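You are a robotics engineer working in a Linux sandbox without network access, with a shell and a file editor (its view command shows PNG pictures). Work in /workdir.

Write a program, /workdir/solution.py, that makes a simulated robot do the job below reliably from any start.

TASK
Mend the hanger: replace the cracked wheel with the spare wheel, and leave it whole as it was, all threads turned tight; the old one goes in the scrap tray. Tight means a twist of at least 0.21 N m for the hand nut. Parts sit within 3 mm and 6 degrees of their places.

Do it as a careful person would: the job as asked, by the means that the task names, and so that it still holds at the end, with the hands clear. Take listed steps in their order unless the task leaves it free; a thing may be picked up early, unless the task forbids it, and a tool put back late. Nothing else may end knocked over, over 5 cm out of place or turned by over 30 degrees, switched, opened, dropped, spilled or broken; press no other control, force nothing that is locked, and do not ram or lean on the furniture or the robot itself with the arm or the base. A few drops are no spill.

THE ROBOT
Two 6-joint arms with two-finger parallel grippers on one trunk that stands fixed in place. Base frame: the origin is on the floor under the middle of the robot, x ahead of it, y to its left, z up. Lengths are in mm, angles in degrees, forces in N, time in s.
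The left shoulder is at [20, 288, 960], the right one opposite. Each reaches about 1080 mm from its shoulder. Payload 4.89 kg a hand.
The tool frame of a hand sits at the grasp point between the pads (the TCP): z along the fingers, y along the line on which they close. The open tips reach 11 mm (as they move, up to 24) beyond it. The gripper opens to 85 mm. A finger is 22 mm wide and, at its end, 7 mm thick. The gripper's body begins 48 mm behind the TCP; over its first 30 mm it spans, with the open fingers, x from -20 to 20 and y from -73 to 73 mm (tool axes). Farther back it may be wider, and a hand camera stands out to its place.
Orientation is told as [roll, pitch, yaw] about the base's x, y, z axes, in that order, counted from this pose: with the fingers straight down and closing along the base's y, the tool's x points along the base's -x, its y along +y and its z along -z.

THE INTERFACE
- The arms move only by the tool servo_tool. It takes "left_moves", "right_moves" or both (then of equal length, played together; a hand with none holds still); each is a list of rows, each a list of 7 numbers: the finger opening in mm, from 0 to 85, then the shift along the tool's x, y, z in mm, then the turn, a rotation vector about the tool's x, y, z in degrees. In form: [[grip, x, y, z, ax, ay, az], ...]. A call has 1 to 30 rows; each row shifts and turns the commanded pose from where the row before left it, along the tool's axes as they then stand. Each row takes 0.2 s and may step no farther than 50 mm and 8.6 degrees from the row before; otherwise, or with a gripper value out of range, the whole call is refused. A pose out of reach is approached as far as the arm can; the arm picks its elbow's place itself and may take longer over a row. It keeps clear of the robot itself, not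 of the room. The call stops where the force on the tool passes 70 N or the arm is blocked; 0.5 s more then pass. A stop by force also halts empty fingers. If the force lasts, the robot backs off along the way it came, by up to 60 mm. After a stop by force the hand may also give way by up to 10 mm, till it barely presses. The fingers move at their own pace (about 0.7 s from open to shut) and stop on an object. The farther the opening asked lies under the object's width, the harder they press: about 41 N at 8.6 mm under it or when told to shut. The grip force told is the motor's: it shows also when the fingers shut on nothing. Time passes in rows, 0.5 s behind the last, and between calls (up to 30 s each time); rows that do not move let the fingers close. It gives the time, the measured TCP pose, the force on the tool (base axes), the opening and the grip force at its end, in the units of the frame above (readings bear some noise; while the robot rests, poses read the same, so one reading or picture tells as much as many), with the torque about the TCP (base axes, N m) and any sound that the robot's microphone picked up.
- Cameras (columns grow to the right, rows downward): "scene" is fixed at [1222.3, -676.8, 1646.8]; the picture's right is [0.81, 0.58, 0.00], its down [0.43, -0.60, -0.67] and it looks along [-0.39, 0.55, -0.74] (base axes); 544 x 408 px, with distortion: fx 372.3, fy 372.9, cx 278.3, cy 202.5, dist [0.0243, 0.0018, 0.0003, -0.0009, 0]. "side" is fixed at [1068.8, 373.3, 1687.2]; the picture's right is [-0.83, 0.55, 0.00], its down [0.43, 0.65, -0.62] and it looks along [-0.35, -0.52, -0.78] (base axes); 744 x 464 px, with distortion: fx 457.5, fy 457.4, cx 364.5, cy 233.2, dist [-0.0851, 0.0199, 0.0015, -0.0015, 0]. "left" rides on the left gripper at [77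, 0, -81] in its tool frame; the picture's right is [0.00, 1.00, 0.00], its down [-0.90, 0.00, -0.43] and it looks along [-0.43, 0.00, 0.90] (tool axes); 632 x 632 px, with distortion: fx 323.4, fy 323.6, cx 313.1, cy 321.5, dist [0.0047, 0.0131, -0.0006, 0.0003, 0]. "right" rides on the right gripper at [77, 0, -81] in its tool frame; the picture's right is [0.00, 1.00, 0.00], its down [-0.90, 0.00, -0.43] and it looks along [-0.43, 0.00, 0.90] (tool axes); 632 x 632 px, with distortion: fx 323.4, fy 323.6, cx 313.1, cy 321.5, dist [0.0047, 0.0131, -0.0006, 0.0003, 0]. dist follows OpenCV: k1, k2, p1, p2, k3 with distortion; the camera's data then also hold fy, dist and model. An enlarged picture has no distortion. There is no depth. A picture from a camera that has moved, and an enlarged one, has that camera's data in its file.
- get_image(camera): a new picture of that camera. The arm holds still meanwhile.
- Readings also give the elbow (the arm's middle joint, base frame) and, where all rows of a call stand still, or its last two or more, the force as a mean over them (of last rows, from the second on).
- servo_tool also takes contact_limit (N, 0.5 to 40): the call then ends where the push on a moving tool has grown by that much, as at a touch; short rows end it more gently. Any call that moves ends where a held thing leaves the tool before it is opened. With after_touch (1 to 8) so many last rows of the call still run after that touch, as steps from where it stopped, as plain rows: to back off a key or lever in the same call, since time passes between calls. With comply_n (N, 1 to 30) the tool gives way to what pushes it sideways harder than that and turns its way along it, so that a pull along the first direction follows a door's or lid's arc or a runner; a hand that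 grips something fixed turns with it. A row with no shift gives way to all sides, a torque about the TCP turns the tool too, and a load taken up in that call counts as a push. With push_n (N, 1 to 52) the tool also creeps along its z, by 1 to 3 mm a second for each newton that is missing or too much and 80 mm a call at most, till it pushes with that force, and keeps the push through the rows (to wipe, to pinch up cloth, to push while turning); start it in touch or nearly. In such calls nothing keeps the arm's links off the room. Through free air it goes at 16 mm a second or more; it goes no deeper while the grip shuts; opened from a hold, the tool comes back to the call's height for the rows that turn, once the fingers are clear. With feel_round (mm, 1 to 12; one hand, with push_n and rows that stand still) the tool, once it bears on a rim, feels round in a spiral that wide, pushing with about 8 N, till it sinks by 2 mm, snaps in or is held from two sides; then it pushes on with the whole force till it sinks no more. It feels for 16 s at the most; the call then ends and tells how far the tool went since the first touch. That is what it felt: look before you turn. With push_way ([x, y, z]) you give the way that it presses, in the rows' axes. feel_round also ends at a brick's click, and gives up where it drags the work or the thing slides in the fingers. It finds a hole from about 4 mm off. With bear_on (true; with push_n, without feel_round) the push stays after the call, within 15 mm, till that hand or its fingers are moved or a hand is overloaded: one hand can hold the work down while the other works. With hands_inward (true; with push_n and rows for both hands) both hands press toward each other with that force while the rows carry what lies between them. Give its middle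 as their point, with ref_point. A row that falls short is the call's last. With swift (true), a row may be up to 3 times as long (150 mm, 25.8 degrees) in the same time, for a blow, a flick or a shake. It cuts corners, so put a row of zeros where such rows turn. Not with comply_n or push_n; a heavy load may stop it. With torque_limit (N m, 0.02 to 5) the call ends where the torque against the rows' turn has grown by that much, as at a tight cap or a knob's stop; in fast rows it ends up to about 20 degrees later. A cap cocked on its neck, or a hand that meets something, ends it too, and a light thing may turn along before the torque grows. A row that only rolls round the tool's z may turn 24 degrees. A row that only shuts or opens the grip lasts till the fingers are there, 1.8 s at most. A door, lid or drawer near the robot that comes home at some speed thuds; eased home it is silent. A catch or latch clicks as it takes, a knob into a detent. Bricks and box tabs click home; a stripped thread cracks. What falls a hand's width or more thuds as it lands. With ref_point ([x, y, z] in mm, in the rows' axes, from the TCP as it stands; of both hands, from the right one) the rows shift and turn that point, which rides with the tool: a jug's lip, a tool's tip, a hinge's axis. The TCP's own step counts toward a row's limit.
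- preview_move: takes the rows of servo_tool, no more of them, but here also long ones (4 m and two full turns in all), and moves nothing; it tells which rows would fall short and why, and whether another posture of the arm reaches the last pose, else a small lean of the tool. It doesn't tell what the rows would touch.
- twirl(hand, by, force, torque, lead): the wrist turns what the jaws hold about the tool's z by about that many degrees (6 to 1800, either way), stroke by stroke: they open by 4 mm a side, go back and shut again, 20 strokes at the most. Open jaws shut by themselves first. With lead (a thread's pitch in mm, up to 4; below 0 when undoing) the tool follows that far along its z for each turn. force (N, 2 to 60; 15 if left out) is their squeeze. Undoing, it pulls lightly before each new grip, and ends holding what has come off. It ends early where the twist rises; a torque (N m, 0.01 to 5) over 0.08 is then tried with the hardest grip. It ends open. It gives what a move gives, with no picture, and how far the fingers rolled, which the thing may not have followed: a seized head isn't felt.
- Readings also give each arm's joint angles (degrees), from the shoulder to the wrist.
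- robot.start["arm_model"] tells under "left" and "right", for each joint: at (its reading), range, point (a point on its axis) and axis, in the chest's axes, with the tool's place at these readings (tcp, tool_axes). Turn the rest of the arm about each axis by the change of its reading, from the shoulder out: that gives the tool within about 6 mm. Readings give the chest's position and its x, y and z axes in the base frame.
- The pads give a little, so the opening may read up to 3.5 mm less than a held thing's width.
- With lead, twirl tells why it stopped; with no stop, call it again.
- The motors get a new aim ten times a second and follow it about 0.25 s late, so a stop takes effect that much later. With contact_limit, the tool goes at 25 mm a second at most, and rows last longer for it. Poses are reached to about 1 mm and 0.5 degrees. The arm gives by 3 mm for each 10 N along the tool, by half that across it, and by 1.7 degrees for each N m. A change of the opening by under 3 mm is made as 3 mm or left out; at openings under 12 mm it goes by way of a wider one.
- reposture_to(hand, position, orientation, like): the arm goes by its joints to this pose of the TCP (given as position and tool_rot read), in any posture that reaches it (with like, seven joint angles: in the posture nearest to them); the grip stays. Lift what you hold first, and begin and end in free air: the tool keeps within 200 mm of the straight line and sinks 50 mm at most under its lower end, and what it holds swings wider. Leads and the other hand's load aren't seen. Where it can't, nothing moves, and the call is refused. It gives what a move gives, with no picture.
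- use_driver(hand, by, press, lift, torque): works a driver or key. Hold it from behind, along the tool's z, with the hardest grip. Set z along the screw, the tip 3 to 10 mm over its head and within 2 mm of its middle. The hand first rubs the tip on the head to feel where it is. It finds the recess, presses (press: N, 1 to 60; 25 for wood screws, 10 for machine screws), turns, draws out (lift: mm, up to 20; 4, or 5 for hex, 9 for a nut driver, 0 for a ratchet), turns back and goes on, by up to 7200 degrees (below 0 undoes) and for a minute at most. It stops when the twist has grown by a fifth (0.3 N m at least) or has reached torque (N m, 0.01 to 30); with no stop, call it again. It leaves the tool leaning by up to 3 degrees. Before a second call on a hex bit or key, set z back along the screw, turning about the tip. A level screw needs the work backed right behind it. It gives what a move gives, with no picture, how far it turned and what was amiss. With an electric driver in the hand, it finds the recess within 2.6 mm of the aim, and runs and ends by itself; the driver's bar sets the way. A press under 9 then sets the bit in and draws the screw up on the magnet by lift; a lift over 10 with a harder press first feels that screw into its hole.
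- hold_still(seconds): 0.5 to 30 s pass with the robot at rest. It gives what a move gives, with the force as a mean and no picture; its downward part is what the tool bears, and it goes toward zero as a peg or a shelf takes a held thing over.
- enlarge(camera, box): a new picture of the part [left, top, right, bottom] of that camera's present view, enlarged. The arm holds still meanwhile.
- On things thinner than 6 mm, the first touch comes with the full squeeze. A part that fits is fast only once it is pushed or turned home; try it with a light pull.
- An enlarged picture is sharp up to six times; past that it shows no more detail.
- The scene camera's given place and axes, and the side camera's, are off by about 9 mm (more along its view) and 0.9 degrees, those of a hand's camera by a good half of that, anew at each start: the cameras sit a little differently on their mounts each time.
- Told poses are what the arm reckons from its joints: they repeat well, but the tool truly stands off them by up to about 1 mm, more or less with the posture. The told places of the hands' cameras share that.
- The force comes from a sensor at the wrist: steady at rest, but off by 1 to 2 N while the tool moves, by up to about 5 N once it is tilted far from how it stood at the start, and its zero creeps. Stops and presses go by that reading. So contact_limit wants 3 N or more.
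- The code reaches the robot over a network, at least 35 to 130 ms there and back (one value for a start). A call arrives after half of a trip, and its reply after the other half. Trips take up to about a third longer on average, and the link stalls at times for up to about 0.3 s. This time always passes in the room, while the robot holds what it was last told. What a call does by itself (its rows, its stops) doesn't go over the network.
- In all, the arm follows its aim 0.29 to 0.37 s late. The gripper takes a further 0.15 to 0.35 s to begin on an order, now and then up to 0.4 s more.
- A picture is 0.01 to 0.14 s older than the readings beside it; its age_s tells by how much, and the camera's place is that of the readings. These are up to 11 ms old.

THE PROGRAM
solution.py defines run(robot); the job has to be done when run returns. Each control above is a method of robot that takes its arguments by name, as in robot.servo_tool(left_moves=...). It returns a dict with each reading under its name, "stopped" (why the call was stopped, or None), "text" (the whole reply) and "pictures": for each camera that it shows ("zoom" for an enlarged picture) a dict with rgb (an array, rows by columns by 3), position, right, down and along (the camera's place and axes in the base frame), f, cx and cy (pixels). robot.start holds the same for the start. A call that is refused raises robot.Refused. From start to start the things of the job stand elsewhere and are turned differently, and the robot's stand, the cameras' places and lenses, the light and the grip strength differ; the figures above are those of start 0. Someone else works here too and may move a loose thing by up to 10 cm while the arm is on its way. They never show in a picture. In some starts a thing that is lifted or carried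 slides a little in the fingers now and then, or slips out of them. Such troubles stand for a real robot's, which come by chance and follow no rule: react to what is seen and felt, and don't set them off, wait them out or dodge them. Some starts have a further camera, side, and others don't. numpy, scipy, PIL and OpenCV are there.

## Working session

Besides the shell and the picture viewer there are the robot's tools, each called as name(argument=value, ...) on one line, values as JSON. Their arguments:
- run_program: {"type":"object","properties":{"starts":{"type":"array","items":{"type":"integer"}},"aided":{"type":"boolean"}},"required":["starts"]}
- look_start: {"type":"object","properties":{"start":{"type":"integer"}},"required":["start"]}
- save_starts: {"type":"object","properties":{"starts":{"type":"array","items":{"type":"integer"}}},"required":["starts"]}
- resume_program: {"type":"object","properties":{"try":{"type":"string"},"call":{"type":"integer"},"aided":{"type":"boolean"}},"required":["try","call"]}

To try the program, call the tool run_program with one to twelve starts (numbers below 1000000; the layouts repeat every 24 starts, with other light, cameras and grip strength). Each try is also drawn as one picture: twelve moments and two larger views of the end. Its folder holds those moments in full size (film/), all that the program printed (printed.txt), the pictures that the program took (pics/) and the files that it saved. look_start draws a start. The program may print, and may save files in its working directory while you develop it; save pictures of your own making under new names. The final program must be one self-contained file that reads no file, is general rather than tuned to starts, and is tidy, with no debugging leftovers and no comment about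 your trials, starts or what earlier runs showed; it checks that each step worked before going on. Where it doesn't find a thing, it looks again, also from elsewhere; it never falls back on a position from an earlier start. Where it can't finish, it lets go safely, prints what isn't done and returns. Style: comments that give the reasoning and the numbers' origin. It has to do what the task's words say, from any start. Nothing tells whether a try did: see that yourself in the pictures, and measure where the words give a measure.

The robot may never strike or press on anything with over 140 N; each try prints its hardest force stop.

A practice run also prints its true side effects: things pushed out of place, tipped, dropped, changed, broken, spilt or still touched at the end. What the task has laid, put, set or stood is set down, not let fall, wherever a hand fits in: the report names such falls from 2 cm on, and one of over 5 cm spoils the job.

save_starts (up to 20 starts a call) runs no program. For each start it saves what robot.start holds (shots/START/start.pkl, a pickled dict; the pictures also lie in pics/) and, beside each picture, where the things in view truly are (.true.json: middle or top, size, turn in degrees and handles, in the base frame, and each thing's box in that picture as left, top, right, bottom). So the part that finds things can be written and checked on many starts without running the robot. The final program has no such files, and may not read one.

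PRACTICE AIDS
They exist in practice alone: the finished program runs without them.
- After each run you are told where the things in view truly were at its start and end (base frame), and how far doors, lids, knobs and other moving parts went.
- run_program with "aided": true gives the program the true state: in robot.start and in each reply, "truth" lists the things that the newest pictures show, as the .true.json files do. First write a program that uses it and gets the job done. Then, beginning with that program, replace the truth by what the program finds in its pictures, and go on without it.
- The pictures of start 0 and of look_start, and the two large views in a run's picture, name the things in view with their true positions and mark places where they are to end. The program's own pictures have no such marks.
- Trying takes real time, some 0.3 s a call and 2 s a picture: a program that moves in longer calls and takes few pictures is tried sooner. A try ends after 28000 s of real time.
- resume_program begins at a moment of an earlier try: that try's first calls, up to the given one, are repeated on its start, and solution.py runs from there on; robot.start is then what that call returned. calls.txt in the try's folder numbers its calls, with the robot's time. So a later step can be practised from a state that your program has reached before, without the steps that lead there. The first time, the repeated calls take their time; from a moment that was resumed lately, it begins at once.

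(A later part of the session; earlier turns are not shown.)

```bash
cd /workdir && cat src/2_vision.py
```

```text
# ---------------------------------------------------------------- seeing

# A tone is lightness, red over green and green over blue. In logarithms, exposure and colour
# cast only add constants to these.
TONES = np.float32([[1 / 3, 1 / 3, 1 / 3], [1, -1, 0], [0, 1, -1]]).T
# Ranges of lightness and of red over blue, as logarithms of their ratio to the bench's wood.
# They are wide because a part may lie in the arm's shadow or mirror the lamp.
COLOURS = {"black": ((-9, -0.3), (-9, -0.12)), "steel": ((-1.0, 9), (-9, -0.14)),
           "white": ((-0.5, 9), (-9, -0.1)), "brown": ((-9, 0.2), (-0.12, 0.4)),
           "bronze": ((-9, 9), (0.12, 9)), "red": ((-9, 0.3), (0.3, 9))}


class Mount:
    """How the hand camera truly sits, relative to its told pose."""

    def __init__(self):
        self.error = Pose()


class View:
    """A picture, free of distortion, with the camera's pose."""

    def __init__(self, picture, mount, hand):
        self.mount = mount
        self.focus = np.array([picture["f"], picture.get("fy", picture["f"])], float)
        self.middle = np.array([picture["cx"], picture["cy"]], float)
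        axes = np.column_stack([picture[key] for key in ("right", "down", "along")])
        self.told = Pose(picture["position"], Rotation.from_matrix(axes).as_matrix())
        rgb = np.ascontiguousarray(picture["rgb"], np.uint8)
        self.size = np.array(rgb.shape[1::-1])
        if picture.get("dist") is not None:
            lens = np.r_[np.c_[np.diag(self.focus), self.middle], [UP]]
            maps = cv2.initUndistortRectifyMap(lens, np.array(picture["dist"], float), None,
                                               lens, tuple(self.size.tolist()), cv2.CV_32FC1)
            rgb = cv2.remap(rgb, *maps, cv2.INTER_CUBIC, borderMode=cv2.BORDER_REPLICATE)
        self.rgb = rgb  #dev
        self.open = np.ones(rgb.shape[:2], np.uint8)        # where the hand isn't in the way
        self.blank(hand)
        self.open = cv2.erode(self.open, np.ones((9, 9)), borderValue=0)
        # The blur and the added 12 keep the grain down, above all in the dark.
        self.light = cv2.GaussianBlur(np.float32(rgb), (0, 0), 0.8) + 12
        self.wood = wood_tone(np.log(self.light[::4, ::4][self.open[::4, ::4] > 0]) @ TONES)

    @property
    def camera(self):
        return self.told * self.mount.error

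    def project(self, points):
        local = self.camera.inverse()(points)
        return self.middle + self.focus * local[..., :2] / np.maximum(local[..., 2:], 1.0)

    def blank(self, body):
        """Disregard the part of the picture that a body fills."""
        for solid in body.kind.solids:
            corners = self.project(body.pose(solid.vertices))
            cv2.fillConvexPoly(self.open, cv2.convexHull(np.int32(corners)), 0)

    def scale(self, point):
        """Pixels per mm at a point."""
        return self.focus[0] / max(self.camera.inverse()(point)[2], 1.0)

    def sample(self, pixels):
        """Red, green and blue at a 2-D array of pixels."""
        return cv2.remap(self.light, np.float32(pixels), None, cv2.INTER_LINEAR,
                         borderMode=cv2.BORDER_REPLICATE)

    def tones(self, grid):
        """Tones relative to the wood at a 2-D array of points."""
        return np.log(self.sample(self.project(grid))) @ TONES - self.wood

    def sees(self, points, bodies=()):
        """Which points are in the picture and hidden neither by the hand nor by the bodies."""
        pixels = np.clip(self.project(points), 0, self.size - 1).astype(int)
        seen = self.open[pixels[..., 1], pixels[..., 0]] > 0
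        for body in bodies:
            seen[seen] = ~body.hides(points[seen], self.camera.p)
        return seen

    def edges(self, body, others):
        """A body's visible outline: its own points and their normals in the picture."""
        points, tangents, _ = body.outline(self.camera.p)
        seen = self.sees(body.pose(points), [other for other in others if other is not body])
        points, tangents = points[seen], tangents[seen]
        along = self.project(body.pose(points + 0.1 * tangents)) - self.project(body.pose(points))
        along /= norm(along)[:, None] + 1e-12
        return points, np.c_[along[:, 1], -along[:, 0]]


def wood_tone(tones):
    """The bench's tone: the commonest one that is warmer than grey and less so than bronze."""
    warm = tones[(np.abs(tones[:, 1:] - [0.24, 0.26]) < [0.13, 0.18]).all(1)]
    if len(warm) < 50:
        return np.float32([np.median(tones[:, 0]), 0.2, 0.24])
    warmth = warm[:, 1] + warm[:, 2]
    return np.median(warm[warmth >= np.percentile(warmth, 30)], 0)


def coloured(tones, colour):
    (darkest, lightest), (coldest, warmest) = COLOURS[colour]
    light, warmth = tones[..., 0], tones[..., 1] + tones[..., 2]
    return (light > darkest) & (light < lightest) & (warmth > coldest) & (warmth < warmest)


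def wooden(tones):
    """Bare bench, in light or shade: half-way to the hue of grey things is the limit."""
    return (np.abs(tones[..., 1:]) < [0.08, 0.11]).all(-1)


def contrast(step):
    """Size of a step in tone. Colour counts double: shadows mostly change the lightness."""
    return norm(step * np.float32([1, 2, 2]))


def nearest_edges(view, pixels, normals, reach):
    """Offset along each normal to the likeliest edge, and how far that edge is trusted."""
    steps = np.arange(-math.ceil(reach) - 2, math.ceil(reach) + 3)
    lines = pixels[:, None] + steps[None, :, None] * normals[:, None]
    aside = np.c_[normals[:, 1], -normals[:, 0]][:, None]
    profile = sum(view.sample(lines + k * aside) for k in (-1.5, 0, 1.5)) / 3
    # One divisor for the whole line: a local one would draw blurred edges to their dark side.
    strength = contrast((profile[:, 2:] - profile[:, :-2]) / profile.mean(1)[:, None] @ TONES)
    before, here, after = strength[:, :-2], strength[:, 1:-1], strength[:, 2:]
    liking = (here >= before) * (here > after) * np.sqrt(here)
    liking *= np.exp(-0.7 * (steps[2:-2] / reach) ** 2)
    best = np.arange(len(pixels)), liking.argmax(1)
    bend = np.minimum(before[best] - 2 * here[best] + after[best], -1e-6)
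    offset = steps[2:-2][best[1]] + np.clip(0.5 * (before[best] - after[best]) / bend, -1, 1)
    return offset, (liking[best] > 0) * np.clip((here[best] - 0.03) / 0.12, 0, 1)


ON_BENCH = (0, 1, 5)            # freedoms, as indices into shift x, y, z and turn x, y, z
UPRIGHT = (0, 1, 2, 5)
BETWEEN_PADS = (0, 2, 4)
ANY_WAY = (0, 1, 2, 3, 4, 5)


def fit(views, body, others, freedoms=ON_BENCH, axes=np.eye(3), reaches=(3, 2, 1, 0.6), mount=None):
    """Shift a body (and the camera's mount) till its outline lies on edges in the pictures.

    Each round looks for edges within a shorter reach (mm). Returns the share of the
    visible outline that ends on an edge.
    """
    def apply(change, pose, error):
        full = np.zeros(6)
        full[list(freedoms)] = change[:len(freedoms)]
        body.pose = Pose(pose.p + axes @ full[:3], turn(axes @ full[3:]) @ pose.R)
        if mount:
            mount.error = error * Pose(change[-6:-3], turn(change[-3:]))

    def misses(marks):
        return np.concatenate([((view.project(body.pose(points)) - goals) * across).sum(1)
                               for view, points, goals, across in marks])

    count = len(freedoms) + (6 if mount else 0)
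    for reach in reaches:
        marks, trust, slack = [], [], []
        for view in views:
            points, normals = view.edges(body, others)
            if len(points):
                scale = view.scale(body.middle)
                pixels, span = view.project(body.pose(points)), max(reach * scale, 2.0)
                offset, weight = nearest_edges(view, pixels, normals, span)
                marks.append((view, points, pixels + offset[:, None] * normals, normals / scale))
                trust.append(weight)
                slack.append(np.full(len(points), span / scale))
        if sum(map(len, trust)) < 16:
            return 0.0
        trust, slack = np.concatenate(trust), np.concatenate(slack)
        state = body.pose, mount and mount.error
        start, slopes = misses(marks), []
        for nudge in 0.01 * np.eye(count):
            apply(nudge, *state)
            slopes.append((misses(marks) - start) / 0.01)
        slopes, miss = np.array(slopes).T, start
        for softness in (1.0, 0.5, 0.3, 0.25, 0.25):      # stray edges count less and less
            weighted = slopes.T * trust / (1 + (miss / (softness * slack)) ** 2) * (reach / slack)
            change = -np.linalg.solve(weighted @ slopes + 0.02 * np.eye(count), weighted @ start)
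            miss = start + slopes @ change
        apply(change, *state)
    return float(np.mean((np.abs(miss) < np.maximum(0.6 * slack, 0.5)) & (trust > 0.15)))


def level_grid(centre, half, step):
    """A square of points on the level of its centre; the first index runs along x."""
    offsets = np.arange(-half, half + step, step)
    x, y = np.meshgrid(offsets, offsets, indexing="ij")
    return np.dstack([x, y, 0 * x]) + np.asarray(centre, float)


def edge_maps(tones):
    """For eight directions, where an edge runs that way within one cell (0 to 1)."""
    by_x, by_y = np.gradient(tones, axis=(0, 1))
    slopes = [contrast(math.cos(angle) * by_x + math.sin(angle) * by_y)
              for angle in np.arange(8) * math.pi / 8]
    return [cv2.dilate(np.clip((slopes[k - 4] - slopes[k]) / 0.08, 0, 1), np.ones((3, 3)))
            for k in range(8)]


def search(view, kind, pose, half, count=3, step=2.0):
    """The likeliest places for a thing, as (score, pose), best first.

    The given pose is shifted by up to half each way and turned about the vertical. The score
    is the share of its outline that lies on edges, times the share that has its colour.
    """
    body = Body(kind, pose)
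    points, tangents, owners = body.outline(body.middle + 1e4 * UP)
    centres = np.array([solid.vertices.mean(0) for solid in kind.solids])
    inward = (centres[owners] - points) @ pose.R.T * [1, 1, 0]
    points, tangents = points @ pose.R.T, tangents @ pose.R.T
    inner = points + 3 * inward / (norm(inward)[:, None] + 1e-6)
    margin = math.ceil(norm(points[:, :2]).max() / step) + 2
    grid = level_grid(pose.p, half + margin * step, step)
    size = len(grid) - 2 * margin

    marks, levels, paints = [], {}, {}
    for k in np.linspace(0, len(points) - 1, min(len(points), 80)).astype(int):
        z, colour = 3 * round(points[k, 2] / 3), kind.solids[owners[k]].colour
        if z not in levels:         # each height gets its own map, so parallax drops out
            tones, seen = view.tones(grid + z * UP), view.sees(grid + z * UP)
            levels[z] = tones, seen, [edges * seen for edges in edge_maps(tones)]
        tones, seen, edges = levels[z]
        if (z, colour) not in paints:
            paints[z, colour] = np.float32(coloured(tones, colour) & seen)
        marks.append((k, edges, paints[z, colour]))

    def shifted(image, offset):
        i, j = margin + np.round(offset[:2] / step).astype(int)
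        return image[i:i + size, j:j + size]

    period = kind.period if abs(pose.R[2, 2]) > 0.99 else 360
    best, best_yaw = np.zeros((2, size, size), np.float32)
    for yaw in np.arange(0, max(period, 1), math.degrees(2.5 / margin)):
        spin = turn([0, 0, yaw])
        on_edge, in_colour = np.zeros((2, size, size), np.float32)
        for k, edges, paint in marks:
            on_edge += shifted(edges[round((bearing(tangents[k]) + yaw) / 22.5) % 8],
                               spin @ points[k])
            in_colour += shifted(paint, spin @ inner[k])
        score = on_edge * in_colour / len(marks) ** 2
        best_yaw[score > best] = yaw
        best = np.maximum(best, score)
    # Clutter and print have edges everywhere, but no bare bench around them.
    bare = ndimage.uniform_filter(np.float32(wooden(view.tones(grid))), 2 * margin + 12)
    best *= np.interp(shifted(bare, np.zeros(2)), [0, 0.35], [0.5, 1])
    found = []
    for _ in range(count):
        i, j = np.unravel_index(best.argmax(), best.shape)
        place = Pose(grid[i + margin, j + margin], turn([0, 0, best_yaw[i, j]]) @ pose.R)
        found.append((float(best[i, j]), place))
        cv2.circle(best, (int(j), int(i)), margin // 2, 0, -1)
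    return found


def bench_level(views, centre):
    """The height at which neighbouring pictures agree best. Faint grain counts like print."""
    def agreement(z):
        grid = level_grid([*centre, z], 240, 4)
        maps = []
        for view in views:
            light = view.tones(grid)[..., 0]
            detail = ndimage.gaussian_filter(light, 0.8) - ndimage.gaussian_filter(light, 3)
            maps.append(np.tanh(detail / 0.02) * view.sees(grid))
        # The camera's mount may be twisted by a degree or two: that is a cell along x.
        return max(sum((np.roll(one, slip, 0) * other).sum() for one, other in zip(maps, maps[1:]))
                   for slip in (-1, 0, 1))

    rough = max(np.arange(650.0, 1050, 8), key=agreement)
    return max(rough + np.arange(-7, 8), key=agreement)


def leaflet_points(views, centre):
    """Points on the tall leaflet, an A3 board that faces the robot and leans back by 27 degrees.

    It is found by the two edges that meet in its lower corner on the centre's side: white
    within, darker without. Where nothing fits that, there are no points.
    """
    grid = level_grid(centre, 480, 5)[50:-50]
    away = np.where(grid[..., 1:2] > centre[1], 1, -1)
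    best, points = 0.4, np.empty((0, 3))
    for yaw in range(-9, 10, 3):
        axes = turn([0, 0, yaw]) @ turn([0, 27, 0])
        along, up = away * axes[:, 1], axes[:, 2]
        marks = [(k * up, along) for k in range(20, 300, 36)]
        marks += [(k * along, up) for k in range(15, 100, 25)]
        hits, looks = np.zeros((2, *grid.shape[:2]))
        for view in views:
            for offset, inward in marks:
                within, without = (view.tones(grid + offset + k * inward) for k in (5, -5))
                seen = view.sees(grid + offset)
                step = np.clip((within - without) @ np.float32([1, -1, -1]) / 0.3, 0, 1)
                hits += seen * step * coloured(within, "white")
                looks += seen
        score = hits / np.maximum(looks, 1.5 * len(marks))
        at = np.unravel_index(score.argmax(), score.shape)
        if score[at] > best:
            best = score[at]
            points = np.array([grid[at] + a * along[at] + b * up
                               for a in range(0, 421, 20) for b in range(0, 301, 10)])
    note("leaflet", best, points[:1])  #dev
    return points
```

```bash
cd /workdir && cat src/3_motion.py
```

```text
# ---------------------------------------------------------------- moving

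FINGERS_DOWN = np.diag([-1.0, 1.0, -1.0])
SHOULDER = np.array([60.0, -420.0, 960.0])      # where the right arm's first axes meet
ARM_RADIUS = 48.0       # wrist and forearm are 80 thick; the rest allows for doubt
YAWS = (-175, 40)       # within these the camera stays on the robot's side or on the left


class Mishap(Exception):
    """A step went wrong. It may be tried again."""


class Failure(Exception):
    """The job can't be finished."""


def hand_axes(yaw, pitch=0.0, roll=0.0):
    return Rotation.from_euler("xyz", [roll, pitch, yaw], degrees=True).as_matrix() @ FINGERS_DOWN


def hand_angles(pose):
    """Yaw, pitch and roll, with the yaw's jump put where the hand never turns."""
    roll, pitch, yaw = Rotation.from_matrix(pose.R @ FINGERS_DOWN).as_euler("xyz", degrees=True)
    return np.array([wrap(yaw + 60) - 60, pitch, roll])


def arm_points(side, pose):
    """For a hand pose: the wrist's middle, the wrist's next joint, the forearm's end, the
    elbow and the shoulder.

    From the arm's model: the wrist's middle is 242 behind the TCP and 100 from the next joint.
    Upper arm (425) and forearm (392) work in an upright plane 134 beside these two.
    """
    mirror = np.array([1, 1 if side == "right" else -1, 1])
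    along = pose.R[:, 2] * mirror
    wrist = pose.p * mirror - 242 * along - SHOULDER
    swing = math.atan2(wrist[1], wrist[0]) - math.asin(min(134 / norm(wrist[:2]), 1))
    aside = np.array([-math.sin(swing), math.cos(swing), 0])
    joint = wrist - 100 * unit(np.cross(along, aside))
    end = joint - 134 * aside
    bend = np.clip((425 ** 2 + end @ end - 392 ** 2) / (2 * 425 * norm(end)), -1, 1)
    elbow = 425 * turn(-aside * math.degrees(math.acos(bend))) @ unit(end)
    return (np.array([wrist, joint, end, elbow, 0 * UP]) + SHOULDER) * mirror


def spare_reach(side, pose):
    """By how many mm the arm could stretch farther at a pose."""
    *_, end, _, shoulder = arm_points(side, pose)
    return 425 + 392 - norm(end - shoulder)


def can_turn_to(side, pose):
    """Whether the last joint keeps 7 degrees off its stop at 175, and the yaw in its range."""
    wrist, joint, *_ = arm_points(side, pose)
    angle = wrap(bearing((wrist - joint) @ pose.R * [-1, 1, 0]) - 90) + 90
    return angle < 168 and YAWS[0] <= hand_angles(pose)[0] <= YAWS[1]


def arm_axis(side, pose):
    """Points along the middle of wrist and forearm, and in the cap where they meet."""
    wrist, joint, end, elbow, _ = arm_points(side, pose)
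    return np.concatenate([np.linspace(wrist, joint, 5), np.linspace(end, elbow, 20),
                           np.linspace(joint, end + 40 * unit(end - joint), 9)])


def way(start, goal, step):
    """Poses along the straight line, each within the 8.6 degrees that a row may turn."""
    first, last = hand_angles(start), hand_angles(goal)
    count = math.ceil(max(1, norm(goal.p - start.p) / step, abs(last - first).sum() / 8.4))
    return [Pose(start.p + share * (goal.p - start.p), hand_axes(*first + share * (last - first)))
            for share in np.linspace(0, 1, count + 1)]


def drawn_in(pose):
    """The pose, pulled toward the right shoulder as far as the arm's length demands."""
    inward = (SHOULDER - pose.p) * [1, 1, 0]
    nearer = (pose.moved(inward * pull / norm(inward)) for pull in range(0, 200, 3))
    return next((one for one in nearer if spare_reach("right", one) > 4), pose)


class Hand:
    def __init__(self, robot, side, readings):
        self.robot, self.side, self.readings = robot, side, readings
        self.opening = min(self.read("width"), 85.0)

    def read(self, name):
        return self.readings[f"{self.side}_{name}"]

    @property
    def pose(self):
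        return Pose(self.read("position"), hand_axes(*self.read("tool_rot")[::-1]))

    @property
    def yaw(self):
        return hand_angles(self.pose)[0]

    def call(self, control, **arguments):
        try:
            reply = getattr(self.robot, control)(**arguments)
        except self.robot.Refused as refusal:
            raise Mishap(f"a call was refused ({refusal})") from refusal
        self.readings.update(reply)
        odd = [l for l in reply["text"].split("\n") if not l.startswith(("t:", "left_", "right_", "chest", "stopped", "picture", "right joints allow", "left joints allow", "truth", "head pan", "hardest", "stops so"))]  #dev
        if odd and control == "servo_tool": note("   text", odd)  #dev
        if reply.get("stopped"): note("   stop", self.side, self.read("position"), self.read("force"), self.read("torque"), reply["stopped"][:150])  #dev
        return reply

    def row(self, shift=(0, 0, 0), spin=(0, 0, 0)):
        return [float(value) for value in (self.opening, *shift, *spin)]

    def run(self, rows, **limits):
        """Play rows. Tells whether one of the given limits ended them; other stops are mishaps."""
        for k in range(0, len(rows), 30):
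            moves = {f"{self.side}_moves": rows[k:k + 30]}
            stopped = self.call("servo_tool", **moves, **limits)["stopped"]
            if stopped and (not limits or "left the tool" in stopped):
                raise Mishap(stopped)
            if stopped:
                return True
        return False

    def move(self, goal, step=40.0, **limits):
        return self.follow(way(self.pose, goal, step), **limits)

    def follow(self, poses, **limits):
        """Go through poses, one in each row unless they are too far apart for that."""
        poses = poses[:1] + [pose for pair in zip(poses, poses[1:]) for pose in way(*pair, 48)[1:]]
        steps = [one.inverse() * other for one, other in zip(poses, poses[1:])]
        return self.run([self.row(one.p, Rotation.from_matrix(one.R).as_rotvec(degrees=True))
                         for one in steps], **limits)

    def settle(self, goal):
        """A move ends about 1 mm off; correcting it by the readings leaves about 0.3."""
        for _ in range(4):
            miss = goal.inverse() * self.pose
            if norm(miss.p[:2]) < 0.3 and Rotation.from_matrix(miss.R).magnitude() < 0.007:
                return
            self.move(goal)

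    def set_opening(self, opening):
        self.opening = opening
        self.run([self.row(), self.row()])

    def rest(self):
        """Force and torque as means at rest, where they are steady."""
        self.call("hold_still", seconds=0.5)
        return np.array(self.read("force")), np.array(self.read("torque"))

    def holds(self, kind):
        """The pads give up to 3.5 mm; on nothing the fingers would stand 10 mm narrower."""
        return -4.5 < self.read("width") - kind.width < 2.5

    def roll_rows(self, angle, rate, pitch=0.0):
        """Rows that turn clockwise (seen from the wrist) and follow a thread of that pitch."""
        count = max(1, math.ceil(abs(angle) / rate))
        return [self.row([0, 0, pitch * angle / 360 / count], [0, 0, angle / count])] * count


class Camera:
    """The camera on a hand."""

    def __init__(self, hand):
        self.hand, self.mount = hand, Mount()
        self.first, self.first_pose = self.picture(), hand.pose

    def view(self, picture):
        return View(picture, self.mount, Body(hand_kind(self.hand.read("width")), self.hand.pose))

    def picture(self):
        side = self.hand.side
        return self.view(self.hand.call("get_image", camera=side)["pictures"][side])

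    def close_up(self, point, radius):
        """An enlarged picture of what lies within a radius of a point."""
        point = (self.first_pose * self.hand.pose.inverse())(point)
        size = self.first.size - 1
        half = np.clip(radius * self.first.scale(point), size.min() / 12, size.min() / 2)
        centre = np.clip(self.first.project(point), half, size - half)
        corners = [int(value) for value in (*centre - half, *centre + half)]
        reply = self.hand.call("enlarge", camera=self.hand.side, box=corners)
        return self.view(reply["pictures"]["zoom"])
```

```bash
cd /workdir && cat src/4_bench.py; cat src/dev.py; cat sm; cat lg
```

```text
# ---------------------------------------------------------------- the bench and what is on it

CARRY = 78.0            # a carried part's foot passes 10 mm over the mounted nuts
ASTRIDE = 14.0          # this far open, the left fingers stand beside the stem's 9 mm hole
TOPPLED = 25.0          # tilted by more than this, a bush no longer falls back on its foot
CELL = 3.0              # of the chart


def turned(pose, kind):
    """All poses in which a thing looks as it does in this one, as (cost, pose) pairs."""
    return [(0, pose * flat([0, 0, 0], yaw)) for yaw in np.arange(0, 360, kind.period or 10)]


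def ways_down(spot, kind):
    """How a part may be left on a spot: upright if the grip allows, else so that it tips onto
    its foot, else on its side with its top toward the robot, ready for a second grip."""
    ways = turned(spot, kind)
    for _, pose in [] if kind.period else turned(spot.moved(3 * UP), kind):
        ways.append((10, pose * lying(kind, 12)))
        ways += [(40 + 10 * pose.R[0, 0], pose * lying(kind, tilt)) for tilt in (75, 100)]
    return ways


def stances(part):
    """Groups of poses in which a part can be gripped as if it stood upright there."""
    kind, pose = part.kind, part.pose
    if kind.period or pose.tilt < TOPPLED:
        return [turned(pose, kind)]
    waist = pose([0, 0, kind.waist])
    tips = max(part.lowest + 1.3, waist[2] - 9)
    stance = flat(waist, bearing(pose.R[:, 2])).at_height(tips - kind.hold)
    if pose.tilt > 165:
        return [turned(stance, kind)]
    return [[(0, stance * flat([0, 0, 0], yaw))] for yaw in (0, 180)]


def grip_on(kind, pitch):
    """The hand's pose in a part's own axes. A leaning pad meets it near its lowest corner."""
    axes = hand_axes(0, pitch)
    corner = np.array([-11 * np.sign(pitch), 0, tip_reach(kind.width)])
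    on_axis = corner * [min(abs(pitch) / 40, 0.7), 1, 1]
    return Pose(-axes @ on_axis, axes).at_height(kind.hold - (axes @ corner)[2])


def closed_grip(part, hand_pose):
    """The grip once the pads have squared and centred a part. Its x points away from the wrist."""
    seen = hand_pose.inverse() * part.pose
    axis = unit(seen.R[:, 2] * [1, 0, 1])
    across = [0, -math.copysign(1, axis[0]), 0]
    foot = seen([0, 0, part.kind.waist]) * [1, 0, 1] - part.kind.waist * axis
    return Pose(foot, np.column_stack([np.cross(across, axis), across, axis])).inverse()


def clearance(pose, shape, points):
    """The hand's least distance from those points that stand higher than its finger tips."""
    hand = Body(shape, pose)
    points = points[(points[:, 2] > hand.lowest) & (norm(points - pose([0, 0, -100])) < 200)]
    return np.r_[hand.gap(points), Body(WRIST, pose).gap(points), 100].min()


class Bench:
    """What is known to stand where, and where that leaves room for hands and parts."""

    def __init__(self):
        self.level = None
        self.top = Body(Kind("bench", []), Pose())
        self.spare, self.tray = Body(WHEEL), Body(TRAY)
        self.parts = [Body(PLATE, stud=0.0), Body(CRACKED, stud=STUDS[0]),
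                      Body(WHEEL, stud=STUDS[1]), self.spare,
                      *(Body(kind, stud=x) for kind in (BUSH, COLLAR, NUT) for x in STUDS)]
        self.hanger = Body(assembled(self.parts))
        self.leaflet = self.clutter = self.helper = np.empty((0, 3))
        self.grid = self.bare = self.inland = None
        self.blocked = []       # poses in which the hand met something unforeseen

    def part(self, kind, stud=None):
        return next(part for part in self.parts if part.kind is kind and stud in (None, part.stud))

    def placed(self, part):
        """A part as a body of its own, also if it is mounted."""
        if part.stud is None:
            return part.at(part.pose)
        return part.at(self.hanger.pose * Pose([part.stud, 0, part.seat]))

    def mounted(self):
        return [self.placed(part) for part in self.parts if part.stud is not None]

    def mount(self, part, stud):
        """Note that a part now sits on a stud, or with None that it has come off."""
        part.pose, part.stud = self.placed(part).pose, stud
        self.hanger.kind = assembled(self.parts)

    def stud_under(self, part):
        """On which stud a part sits as it should, if on any. A wheel has to be centred well
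        enough for the bush to find its chamfer."""
        pose = self.hanger.pose.inverse() * part.pose
        askew = abs(wrap(pose.yaw, part.kind.period)) if part.kind.period else 0
        if abs(pose.p[2] - part.seat) < 3 and max(pose.tilt, askew) < 6:
            studs = [0.0] if part.kind is PLATE else STUDS
            return next((x for x in studs if norm(pose.p[:2] - [x, 0]) < 2.2), None)
        return None

    def bodies(self, *but):
        return [body for body in (self.hanger, self.tray, *self.parts)
                if body.pose and body.stud is None and body not in but]

    def obstacles(self, but=None):
        hanger = Body(assembled(part for part in self.parts if part is not but), self.hanger.pose)
        bodies = [hanger, *self.bodies(self.hanger, but)]
        return np.concatenate([self.leaflet, self.helper,
                               *(body.surface() for body in bodies if body.pose)])

    def cover(self, bodies):
        """The cells of the chart over which things stand."""
        cells = np.zeros(self.grid.shape[:2], np.uint8)
        for body in bodies:
            for solid in body.kind.solids:
                corners = (body.pose(solid.vertices) - self.grid[0, 0])[:, 1::-1] / CELL
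                cv2.fillConvexPoly(cells, cv2.convexHull(np.int32(corners.round())), 1)
        return cells > 0

    def chart(self, views):
        """Map the bare bench. Whatever else is there counts as clutter of unknown height."""
        self.grid = grid = level_grid(self.hanger.pose.p, 420, CELL)
        bare = np.any([wooden(view.tones(grid)) & view.sees(grid) for view in views], 0)
        known = ndimage.distance_transform_edt(~self.cover(self.bodies())) * CELL < 14
        self.bare = ndimage.median_filter(bare | known, 5)
        # The floor can look like wood, but the bench surely reaches as far as what stands on it.
        feet = np.concatenate([self.leaflet[:1], *(body.vertices for body in self.bodies())])
        inside = np.minimum(grid - feet.min(0), feet.max(0) + [90, 0, 0] - grid)[..., :2]
        self.inland = inside.min(-1)
        strange = grid[::2, ::2][(~self.bare & (inside[..., 0] > 0))[::2, ::2]]
        self.clutter = np.concatenate([strange + height * UP for height in (20, 50, 85)])

    def arm_room(self, side, pose):
        """The gap between the arm and the leaflet, which stands as high as a lowered forearm."""
        return norm(arm_axis(side, pose)[:, None] - self.leaflet).min(initial=200) - ARM_RADIUS

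    def choose(self, side, opening, options, shifts=(), but=None):
        """Of (cost, pose) pairs the best by room and reach, as (score, pose). The hand must
        also be able to make each of the shifts from there."""
        shape, known, best = hand_kind(opening), self.obstacles(but), (-math.inf, None)
        clutter = self.clutter[norm(self.clutter - options[0][1].p) < 170]
        for cost, pose in sorted(options, key=lambda option: option[0]):
            if -cost <= best[0]:
                break
            ends = pose, *map(pose.moved, shifts)
            reach = min(spare_reach(side, end) for end in ends)
            too_low = Body(shape, pose).lowest < self.level + 0.5
            if reach < 0 or too_low or not can_turn_to(side, pose):
                continue
            arm = min(self.arm_room(side, end) for end in ends)
            room = min(arm, Body(WRIST, pose).lowest - self.level,
                       *(clearance(end, shape, known) for end in ends))
            score = min(room - 10, 0) + 0.4 * (min(reach - 15, 0) + min(arm - 20, 0)) - cost
            score -= 15 * sum(norm(pose.p - bad.p) < 30 and abs(pose.R[:, 1] @ bad.R[:, 1]) > 0.85
                              for bad in self.blocked)
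            if room > 0.5 and score > best[0]:
                score += 0.25 * min(clearance(pose, shape, clutter) - 10, 0)
                best = max(best, (score, pose), key=lambda option: option[0])
        return best

    def hand_at(self, part, places, grip, opening, shifts=None):
        """The best hand pose, with its score, for a part that is or is to be at one of some
        (cost, place) pairs. Half-way round its range the hand needs the least turning."""
        poses = [(cost, place * grip) for cost, place in places]
        options = [(cost + abs(hand_angles(pose)[0] + 50) / 60 + (180 - pose.tilt) / 8, pose)
                   for cost, pose in poses]
        lift = (self.level + CARRY - places[0][1].p[2]) * UP
        return self.choose("right", opening, options, shifts or [lift], part)

    def on_nut(self, nut):
        """Where the TCP belongs to grip a nut that is on its stud."""
        return self.placed(nut).pose(grip_on(NUT, 0).p)

    def swing(self, nut):
        """The widest range of yaws through which the hand can turn on a nut."""
        shape, known = hand_kind(NUT.width + 10), self.obstacles(nut)
        yaws = np.arange(YAWS[0], YAWS[1], 4)
        free = [can_turn_to("right", pose) and spare_reach("right", pose.moved(16 * UP)) > 0 and
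                min(clearance(pose.moved(z * UP), shape, known) for z in (0, 27)) > 5
                for pose in (Pose(self.on_nut(nut), hand_axes(yaw)) for yaw in yaws)]
        runs = [yaws[run] for run in ndimage.find_objects(ndimage.label(free)[0])]
        widest = max(runs, key=len, default=[])
        if len(widest) < 8:
            raise Mishap("there is no room to turn a nut")
        return widest[0], widest[-1]

    def stem_hold(self):
        """The left hand's pose on the frame's stem: leaning back toward its own shoulder, so
        that both arms have room."""
        stem, options = self.hanger.pose([0, -70, FRAME_THICKNESS]), []
        ahead = bearing(stem - SHOULDER * [1, -1, 1])
        studs = cKDTree([self.hanger.pose([x, 0, 0])[:2] for x in STUDS])
        for extra in range(-20, 31, 5):
            for pitch in (-30, -35):
                axes = hand_axes(ahead + extra, pitch)
                pose = Pose(stem - axes @ [11, 0, tip_reach(ASTRIDE)], axes)
                apart = studs.query(pose([[-20, -65, -70], [-20, 65, -70]])[:, :2])[0].min()
                options.append((abs(extra) / 10 - min(apart, 85) / 2, pose))
        pose = self.choose("left", ASTRIDE, options, [15 * UP])[1]
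        if pose is None:
            raise Mishap("the left hand can't get at the frame")
        return pose

    def room_between(self, bodies):
        """For each cell of the chart, how far the bare bench reaches round it."""
        room = ndimage.distance_transform_edt(self.bare & ~self.cover(bodies)) * CELL
        return np.minimum(room, self.inland + 18)

    def ways_out(self, part):
        """Straight slides that bring a part to where an upright hand has room, the best first."""
        others, points, ways = self.bodies(part), np.r_[part.surface(), part.vertices], []
        room = self.room_between(others)

        def gap(shift):
            return min(other.gap(points + shift).min() for other in others)

        def merit(shift):
            cells = (points + shift - self.grid[0, 0])[:, :2].T / CELL
            hand = Pose(part.middle + shift + 20 * UP, hand_axes(-50))
            ease = min(self.arm_room("right", hand), spare_reach("right", hand) - 20, 10)
            around = min(ndimage.map_coordinates(room, cells, order=0).min(), 25)
            return around + ease / 2 - norm(shift) / 20

        least = np.clip(gap(0) - 1.5, -3, 1)
        for yaw in range(0, 360, 20):
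            shifts = [turn([0, 0, yaw])[:, 0] * length for length in range(10, 101, 10)]
            ways += sorted(takewhile(lambda shift: gap(shift) > least, shifts), key=merit)[-1:]
        return sorted(ways, key=merit, reverse=True)

    def free_spot(self, part):
        """A place on the bare bench near the hanger, with room for the fingers all round."""
        kind, bodies, plate = part.kind, self.bodies(part), self.part(PLATE)
        if kind is NUT and plate.stud is not None and self.spare.stud is None:
            bodies.append(plate.at(self.free_spot(plate)))      # it is next and needs most room
        room = self.room_between(bodies) - kind.width / 2
        cost = norm(self.grid - self.hanger.pose.p) / 25
        cost += np.maximum(norm((self.grid - SHOULDER)[..., :2]) - 860, 0)   # an upright hand's reach
        cost += sum(50 * (norm((self.grid - bad.p)[..., :2]) < 70) for bad in self.blocked)
        yaws, scores = range(0, 180, 15) if kind.period else [0], []
        for yaw in yaws:
            along = turn([0, 0, yaw])[:2, 0, None, None] * (kind.radius - kind.width / 2) / CELL
            least = np.min([ndimage.map_coordinates(room, np.indices(room.shape) + share * along,
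                                                    order=0) for share in np.linspace(-1, 1, 7)], 0)
            scores.append(np.interp(least, [3, 12, 30], [-30, 12, 30], left=-np.inf) - cost)
        scores, best = np.array(scores), (-math.inf, None)
        for _ in range(80):     # the best spots are tried with hand and arm
            k, i, j = np.unravel_index(scores.argmax(), scores.shape)
            if scores[k, i, j] <= best[0] + 1:
                break
            spot = flat(self.grid[i, j], yaws[k])
            ease = self.hand_at(part, turned(spot, kind), grip_on(kind, 0), kind.width + 14)[0]
            best = max(best, (scores[k, i, j] + 2 * ease, spot), key=lambda option: option[0])
            scores[k, max(i - 5, 0):i + 6, max(j - 5, 0):j + 6] = -np.inf
        if best[1] is None:
            raise Mishap(f"there is no room to put the {kind.name} down")
        note("spot", kind.name, round(best[0], 1), best[1].p, best[1].yaw, _)  #dev
        return best[1]


import time as _time
DEV = {"log": open("log.txt", "w"), "r": {}, "n": 0, "t0": _time.time(), "mishaps": []}
def note(*a):
    if a and a[0] == "MISHAP": DEV["mishaps"].append((DEV["r"].get("t"), a[1][:70]))
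    f = lambda x: np.round(x, 1).tolist() if isinstance(x, np.ndarray) else round(float(x), 2) if isinstance(x, float) else x
    print(DEV["r"].get("t"), *map(f, a), file=DEV["log"], flush=True)
def truth(body=None):
    T = [t for t in DEV["r"].get("truth", []) if "size" in t and "centre" in t]
    if body is None:
        return [(t["name"], t["centre"], t.get("tilt")) for t in T if max(t["size"]) < 150 and t["centre"][0] < 1000]
    if not T: return ""
    if body.kind.name == "hanger":
        T = [t for t in T if t["name"] == "hanger frame"]
        return T and ("TRUE", flat(T[0]["centre"], T[0]["yaw"])([0, 33.5, 0])[:2].round(1).tolist(), T[0]["yaw"])
    t = min(T, key=lambda t: norm(body.middle - t["centre"]))
    return "TRUE", t["name"], t["centre"], t.get("tilt")
def snap(v, bodies, others=()):
    im = (255 * (v.rgb[..., ::-1] / 255.) ** 0.8).astype(np.uint8).copy()
    for b in bodies:
        for u in v.project(b.pose(v.edges(b, others)[0])):
            cv2.circle(im, tuple(np.round(u * 16).astype(int).tolist()), 14, (0, 255, 0), -1, cv2.LINE_AA, 4)
    DEV["n"] += 1
    cv2.imwrite("s%03d_%04d.jpg" % (DEV["n"], DEV["r"].get("t", 0)), im)
#!/bin/bash
for r in runs/$1_*; do echo $r; grep -h -e ' tight ' -e 'nut top' -e ' text ' -e '  off ' -e MISHAP -e ' drag ' $r/log.txt | tr -d , | cut -c1-${2:-170} | head -${3:-14}; done
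#!/bin/bash
grep -v -e twist -e ' text ' -e candidate -e '^[0-9.]* \[(' -e 'cal view' -e blue -e ' leaflet' -e 'as much as was asked' runs/$1/log.txt | sed -e 's/stopped in row/row/; s/np.float64//g' | tr -d "'," | cut -c1-${2:-170}
```

```bash
cd /workdir && sed -n 1,380p src/5_job.py
```

```text
# ---------------------------------------------------------------- the job

TIGHT = 0.21            # N m, as the task asks
BEARING = 0.13          # N m: a nut that runs free takes 0.09 at the most
SQUEEZE = 10.0          # this far under a part's width the fingers press with all their force
FOUND = 0.6             # share of its outline that lies on edges where a thing really is
OVERVIEWS = [Pose(p, hand_axes(0, -20))
             for p in ((640, -250, 1230), (660, -80, 1230), (640, 90, 1220))]
HELPER_REST = Pose([430, 400, 1200], hand_axes(-20, -20))


class Job:
    def __init__(self, robot):
        readings = dict(robot.start)
        DEV["r"] = readings  #dev
        self.hand, self.helper = Hand(robot, "right", readings), Hand(robot, "left", readings)
        self.camera = Camera(self.hand)
        self.bench = Bench()
        self.held = None        # the part in the hand
        self.grip = None        # the hand's pose in that part's axes
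        self.hunted = None      # what has been looked for and not been handled since
        self.retries = 0        # of the present step

    # ------------------------------------------------------------ getting about

    def carried(self, pose):
        """The held part as it would be with the hand at a pose."""
        return self.held.at(pose * self.grip.inverse())

    def travel(self, goal):
        """Up, across and down, as low as what stands on the way allows."""
        hand, start = self.hand, self.hand.pose
        shape, known = hand_kind(hand.read("width")), self.bench.obstacles(self.held)

        def room(pose):
            return min(clearance(pose, shape, known), self.bench.arm_room("right", pose),
                       self.carried(pose).gap(known).min() if self.held else math.inf)

        z, enough = max(start.p[2], goal.p[2]), min(room(start) - 1, room(goal) - 1, 8)
        while min(map(room, way(start.at_height(z), goal.at_height(z), 20))) < enough:
            z += 20
        corners = [drawn_in(pose.at_height(z)) for pose in (start, goal) if z > pose.p[2] + 4]
        for pose in (*corners, goal):
            first, *between, last = way(hand.pose, pose, 25 if self.held else 38)
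            hand.follow([first, *map(drawn_in, between), last])
        if norm(hand.pose.p - goal.p) > 4:
            note("   off", hand.pose.p - goal.p, hand_angles(hand.pose) - hand_angles(goal), hand.read("joint angles"))  #dev
            hand.move(goal)
        if norm(hand.pose.p - goal.p) > 8:
            self.bench.blocked.append(goal)
            raise Mishap("the hand didn't get where it was sent")

    def stand_over(self, point, distance, yaw):
        """Point the fingers at a place from a distance, leaning as reach and room demand."""
        options = []
        for lean in range(0, 45, 5):
            for extra in (0, -20, 20, -40, 40):
                axes = turn([0, -lean, 0]) @ hand_axes(yaw + extra)
                options += [(lean / 10 + abs(extra) / 10 + abs(aside) / 15,
                             Pose(point - distance * axes[:, 2] + [0, aside, 0], axes))
                            for aside in (0, 30, -30, 70, -70)]
        pose = self.bench.choose("right", self.hand.opening, options, but=self.held)[1]
        if pose is None:
            raise Mishap("a place to look from is out of reach")
        self.travel(pose)

    def touch(self, point):
        """Feel with shut fingers how high the surface at a point truly is."""
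        hand = self.hand
        hand.set_opening(0)
        tip = min(([x, 0, tip_reach(0)] for x in (-11, 11)), key=lambda end: hand.pose(end)[2])
        aim = Pose(point - tip_reach(0) * hand.pose.R[:, 2], hand.pose.R)
        hand.move(aim.moved(22 * UP))
        touched = hand.move(aim.moved(-15 * UP), 2, contact_limit=4)
        height = hand.pose(tip)[2]
        hand.move(aim.moved(35 * UP))
        if not touched:
            raise Mishap("the fingers didn't find the hanger where it was seen")
        return height

    # ------------------------------------------------------------ finding things

    def scenery(self, body):
        """All that can hide a body from the camera. The tray is hollow, so it doesn't count."""
        if self.held:
            self.held.pose = self.carried(self.hand.pose).pose
        return self.bench.bodies(body, self.bench.tray)

    def past_load(self, view):
        if self.held:
            view.blank(self.carried(self.hand.pose))
        return view

    def overviews(self):
        views = []
        for pose in OVERVIEWS:
            self.travel(pose)
            views.append(self.past_load(self.camera.picture()))
        return views

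    def discover(self, body, views):
        """Search pictures for a thing that stands on the bench."""
        others, best = self.scenery(body), (0.25, None)
        for view in views:
            for score, pose in search(view, body.kind, Pose(self.bench.hanger.pose.p), 450):
                trial = body.at(pose)
                if score > best[0] and all(other.gap(trial.middle[None]) > 4 for other in others):
                    quality = fit([view], trial, others)
                    note("   candidate", body.kind.name, round(score, 2), round(quality, 2), trial.pose.p)  #dev
                    if quality > FOUND - 0.1 and score * quality > best[0]:
                        best = score * quality, trial.pose
        if best[1] is None:
            raise Mishap(f"the {body.kind.name} is nowhere to be seen")
        body.pose = best[1]
        note("found", body.kind.name, best[0], body.pose.p)  #dev

    def locate(self, body, views, half):
        """Search pictures from several places for a thing, however it lies and whatever on.
        Tells whether it was found within half each way of its last place."""
        bench, kind, small = self.bench, body.kind, body in self.bench.parts
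        others = bench.bodies(body, bench.tray, self.held)
        twins = [other.middle for other in others + bench.mounted() if other.kind is kind]
        starts = [Pose([*body.pose.p[:2], bench.level + z]) * lying(kind, tilt)
                  for z in ((0, 25, 50) if small else (0,)) for tilt in kind.tilts]
        hits = [(score, pose, view) for view in views for start in starts
                for score, pose in search(view, kind, start, half)]
        best = 0.3, None
        for score, pose, view in sorted(hits, key=lambda hit: -hit[0])[:36]:
            sight = body.at(pose).middle - view.camera.p
            # One picture leaves the height open: the others settle it.
            for z in (0, 6, -6, 12, -12) if small else (0,):
                trial = body.at(pose.moved(z * sight / sight[2]))
                if score < 0.2 or trial.lowest < bench.level - 3:
                    continue
                quality = fit(views, trial, others, ANY_WAY if small else ON_BENCH)
                gap = min([trial.lowest - bench.level]
                          + [other.gap(trial.vertices).min() for other in others])
                if small and bench.stud_under(trial) is not None:
                    gap = 0
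                # Things neither hover nor sink into each other.
                rank = score ** 0.25 * quality * np.interp(gap, [-5, -1.5, 1.5, 6], [0, 1, 1, 0.7])
                if quality > FOUND and rank > best[0] and all(
                        norm(trial.middle - twin) > 15 for twin in twins):
                    best = rank, trial.pose
                    note("   candidate", round(score, 2), round(quality, 2), round(gap, 1), trial.middle, round(trial.pose.tilt))  #dev
        note("locate", kind.name, best[0], best[1] and (body.at(best[1]).middle.round(1), round(best[1].tilt), truth(body.at(best[1])))); [snap(view, [body.at(best[1])] if best[1] else [], others) for view in views]  #dev
        if best[1] is None:
            return False
        body.pose = best[1]
        if body.pose.tilt < 5:      # no more than the doubt in the fit
            body.pose = flat(body.middle - kind.height / 2 * UP, body.pose.yaw)
            if body.pose.p[2] < bench.level + 2.5:
                body.pose = body.pose.at_height(bench.level)
        return True

    def hunt(self, body):
        """Look for a thing that has been moved or has fallen: nearby, then everywhere, and
        when it is found once more from close by."""
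        def from_around(distance, radius):
            views = []
            for yaw in (10, -65, -140):
                self.stand_over(body.pose.at_height(self.bench.level).p, distance, yaw)
                view = self.camera.close_up(body.middle, radius) if radius else self.camera.picture()
                views.append(self.past_load(view))
            return views

        last = body.pose
        if not self.held:
            self.hand.opening = 85
        for wide in (False, True):
            views = self.overviews() if wide else from_around(210, None)
            if (self.locate(body, views, 330 if wide else 140)
                    and self.locate(body, from_around(140, body.kind.radius + 30), 16)):
                if body in self.bench.parts:
                    self.bench.mount(body, self.bench.stud_under(body))
                self.hunted = body
                return
            body.pose = last
        raise Mishap(f"the {body.kind.name} is nowhere to be seen")

    def confirm(self, body, view=None):
        """Measure where a thing stands, from the hand's present place. If it isn't there any
        more it is looked for, and the step has to begin anew."""
        view = view or self.camera.close_up(body.middle, body.kind.radius + 20)
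        trial, others = body.at(body.pose), self.scenery(body)
        quality = fit([view], trial, others)
        if quality < FOUND + 0.1:
            again = body.at(search(view, body.kind, body.pose, 16, 1)[0][1])
            better = fit([view], again, others)
            if better > quality + 0.05:
                trial, quality = again, better
        q0 = quality  #dev
        if body is self.bench.hanger:       # its parts have play; the frame has the studs
            frame = Body(FRAME, trial.pose)
            better = fit([view], frame, others + self.bench.mounted(), reaches=(2, 1, 0.6))
            if better > FOUND + 0.15:
                trial, quality = frame, (quality + better) / 2
        note("confirm", body.kind.name, q0, round(2 * quality - q0, 2), trial.pose.p, round(trial.pose.yaw, 1), "moved", trial.pose.p - body.pose.p, truth(body)); snap(view, [body.at(trial.pose)], others)  #dev
        # What was just found from three sides may well look poor from this one.
        if quality < (FOUND / 2 if body is self.hunted else FOUND):
            self.hunt(body)
            raise Mishap(f"the {body.kind.name} doesn't stay in its place")
        body.pose = trial.pose

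    def find_hanger(self):
        """Find the bench's level and the hanger, and which of its wheels is the cracked one."""
        bench, centre = self.bench, (800, -100)
        self.helper.move(HELPER_REST)
        self.hand.opening = 85
        views = self.overviews()
        bench.level = bench_level(views, centre)
        found = []
        for view in (views[1], views[2], views[0]):
            for score, pose in search(view, bench.hanger.kind, Pose([*centre, bench.level]), 300):
                trial = Body(bench.hanger.kind, pose)
                found.append((score * fit([view], trial, [], UPRIGHT, reaches=(4, 3, 2, 2)), trial.pose))
            score, bench.hanger.pose = max(found, key=lambda one: one[0])
            note("hanger", bench.level, [round(one[0], 2) for one in found], bench.hanger.pose.p)  #dev
            if score > 0.42:
                break
        if score < 0.25:
            raise Mishap("the hanger is nowhere to be seen")
        bench.level = bench.hanger.pose.p[2]
        bench.leaflet = leaflet_points(views, bench.hanger.pose.p)
        return views

    def calibrate(self, overviews):
        """Learn how the camera sits by seeing the hanger from four sides, and touch it for
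        the bench's true level. Returns a picture of its surroundings."""
        bench, hanger, mount = self.bench, self.bench.hanger, self.camera.mount
        views, places = [], []
        across = np.clip(wrap(hanger.pose.yaw + 150, 180) - 60, -150, 15)
        # Turning the hand shows the camera's shift; only stepping aside shows its twist.
        for aside, distance, yaw in (((-25, 45, 0), 200, 0), ((-45, 0, 0), 150, -130),
                                     ((10, 35, 0), 140, -65), ((0, 0, 0), 120, across)):
            self.stand_over(hanger.pose.p + aside, distance, yaw)
            if not views:
                surroundings = self.camera.picture()
            views.append(self.camera.close_up(hanger.middle, 100))
            hanger.pose = search(views[-1], hanger.kind, hanger.pose, 30, 1)[0][1]
            quality = fit(views[-1:], hanger, [], UPRIGHT, reaches=(4, 3, 2, 1, 0.6))
            note("cal view", round(quality, 2), hanger.pose.p, hanger.pose.yaw); snap(views[-1], [hanger])  #dev
            if quality < FOUND:
                raise Mishap("the hanger isn't where it was seen")
            places.append(hanger.pose.p)
        top = PLATE.seat + PLATE.height
        level = self.touch(hanger.pose([0, 0, top])) - top

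        # Each view saw the hanger displaced by the mount's shift, turned as the camera was.
        terms = np.concatenate([np.c_[np.eye(3)[:, :2], -view.camera.R] for view in views])
        solution = np.linalg.lstsq(terms, np.concatenate(places - level * UP), rcond=None)[0]
        hanger.pose = Pose([*solution[:2], level], hanger.pose.R)
        mount.error = mount.error * Pose(solution[2:])
        quality = fit(views, hanger, [], reaches=(5, 4, 3, 2, 1, 0.6), mount=mount)
        note("close only", hanger.pose.yaw)  #dev
        agreeing = [view for view in overviews if fit([view], hanger.at(hanger.pose), []) > FOUND]
        fit(views + agreeing, hanger, [], mount=mount)
        note("calibrated", round(quality, 2), hanger.pose.p, hanger.pose.yaw, mount.error.p, Rotation.from_matrix(mount.error.R).as_rotvec(degrees=True), truth(hanger))  #dev
        if quality < FOUND:
            mount.error = Pose()
            raise Mishap("the pictures of the hanger disagree")
        bench.level = level

        # The old wheel is yellowed and has dark cracks: it is the one that reflects less blue.
        def blue(stud):
            face = hanger.pose(raised(disc(46, 0, 1, x=stud).corners, WHEEL.seat + WHEEL.height + 1.5))
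            tones = [view.tones(face[None])[0][view.sees(face, [hanger])] for view in views]
            return np.mean(np.concatenate(tones) @ [1, -1, -1])

        note("blue", [blue(x) for x in STUDS])  #dev
        for kind, stud in zip((CRACKED, WHEEL), sorted(STUDS, key=blue)):
            bench.mount(bench.part(kind), stud)
        return surroundings

    def look_round(self):
        bench = self.bench
        views = self.find_hanger()
        views.append(self.calibrate(views))
        bench.leaflet = leaflet_points(views[:3], bench.hanger.pose.p)
        self.discover(bench.tray, views)
        self.discover(bench.spare, views)
        bench.chart(views)

    # ------------------------------------------------------------ taking and putting

    def above(self, pose, part):
        """A hand pose raised so far that a part held there is at carrying height."""
        return pose.moved((self.bench.level + CARRY - part.lowest) * UP)

    def plan_grip(self, part, goals):
        """The hand's pose on a part and its opening: leaning no more than both ends of the way
        demand, and opened less where things are close."""
        bench, kind, placed = self.bench, part.kind, self.bench.placed(part)
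        if kind is NUT and part.stud is not None:
            yaw = np.clip(self.hand.yaw, *bench.swing(part))
            return Pose(bench.on_nut(part), hand_axes(yaw)), kind.width + 14
        best = -math.inf, None
        for opening in (kind.width + 14, kind.width + 5):
            for pitch in sorted(range(-48, 49, 8), key=abs):
                for places in stances(placed) if -abs(pitch) / 5 > best[0] else []:
                    score, pose = bench.hand_at(part, places, grip_on(kind, pitch), opening)
                    if score > best[0]:
                        grip = closed_grip(placed, pose)
                        score += bench.hand_at(part, goals, grip, kind.width + 6)[0]
                        best = max(best, (score, pose), key=lambda option: option[0])
            if best[1]:
                note("plan", kind.name, round(best[0], 1), hand_angles(best[1]), opening)  #dev
                return best[1], opening
        return None

    def plan_drag(self, part):
        """A slide for a part, with the hand's pose and opening: pinching it from any side or
        at one end, or else pressing on it with shut fingers."""
        bench, kind, stance = self.bench, part.kind, stances(part)[0][0][1]
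        pinches = [(abs(x) / 20, pose) for x in (range(-56, 57, 14) if kind is PLATE else [0])
                   for _, pose in turned(stance * Pose([x, 0, 0]), kind)]
        top = min(part.vertices[:, 2].max(), part.middle[2] + 18)
        presses = [(0, flat(stance.p, yaw).at_height(top - kind.hold)) for yaw in range(0, 360, 20)]
        for shift in bench.ways_out(part)[:6]:
            for places, opening in ((pinches, kind.width + 12), (presses, 0)):
                for pitch in (0, -16, 16, -32, 32):
                    pose = bench.hand_at(part, places, grip_on(kind, pitch), opening,
                                         [shift / 3, shift / 1.5, shift, CARRY * UP])[1]
                    if pose:
                        return shift, pose, opening
        raise Mishap(f"the hand can't get at the {kind.name}")

    def drag(self, part):
        """Slide a part that allows no proper grip into the open, and see where it ends."""
        hand = self.hand
        shift, pose, opening = self.plan_drag(part)
        note("drag", part.kind.name, part.middle, shift, hand_angles(pose), pose.p - part.middle, opening)  #dev
        hand.opening = opening
        self.travel(self.above(pose, part))
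        self.confirm(part)
        hand.move(pose if opening else pose.moved(-12 * UP), 5, contact_limit=6)
        hand.set_opening(min(opening, part.kind.width - SQUEEZE))
        with suppress(Mishap):      # the arm gives 3 mm for 10 N
            hand.move(hand.pose.moved(UP if opening else -3 * UP))
            hand.move(hand.pose.moved(shift), 4, contact_limit=20)
        note("dragged", hand.read("width"), hand.read("force"))  #dev
        hand.set_opening(opening)
        part.pose = part.pose.moved((hand.pose.p - pose.p) * [1, 1, 0])
        hand.move(self.above(hand.pose, part), 10)
        self.hunt(part)

    def reach_for(self, part, goals=None):
        """Bring the open fingers round a part, after a look at it from just above."""
        bench, hand = self.bench, self.hand
        for _ in range(4):
            before = bench.placed(part)
            plan = self.plan_grip(part, goals)
            if plan is None:
                if part.stud is None:
                    self.drag(part)
                raise Mishap(f"the hand can't get at the {part.kind.name}")
            pose, hand.opening = plan
            self.travel(self.above(pose, before))
            self.confirm(part if part.stud is None else bench.hanger)
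            now = bench.placed(part)
            aim = now.pose * before.pose.inverse() * pose
            if not part.kind.period and abs(now.pose.R[2, 2]) > 0.99:   # its yaw means nothing
                aim = pose.moved(now.middle - before.middle)
            if aim.near(pose):
                break
        else:
            raise Mishap(f"the {part.kind.name} doesn't stay in one place")
        hand.move(self.above(aim, now))
        if hand.move(aim, 5, contact_limit=6):
            if hand.pose.p[2] > aim.p[2] + 3:
                bench.blocked.append(aim)
                raise Mishap(f"the fingers met something beside the {part.kind.name}")
            aim = aim.at_height(hand.pose.p[2] + 1)     # that is what the part rests on
            hand.move(aim)
        hand.settle(aim)

    def take(self, part, goals):
        bench, hand = self.bench, self.hand
        self.reach_for(part, goals)
        if part.kind is NUT and part.stud is not None:
```

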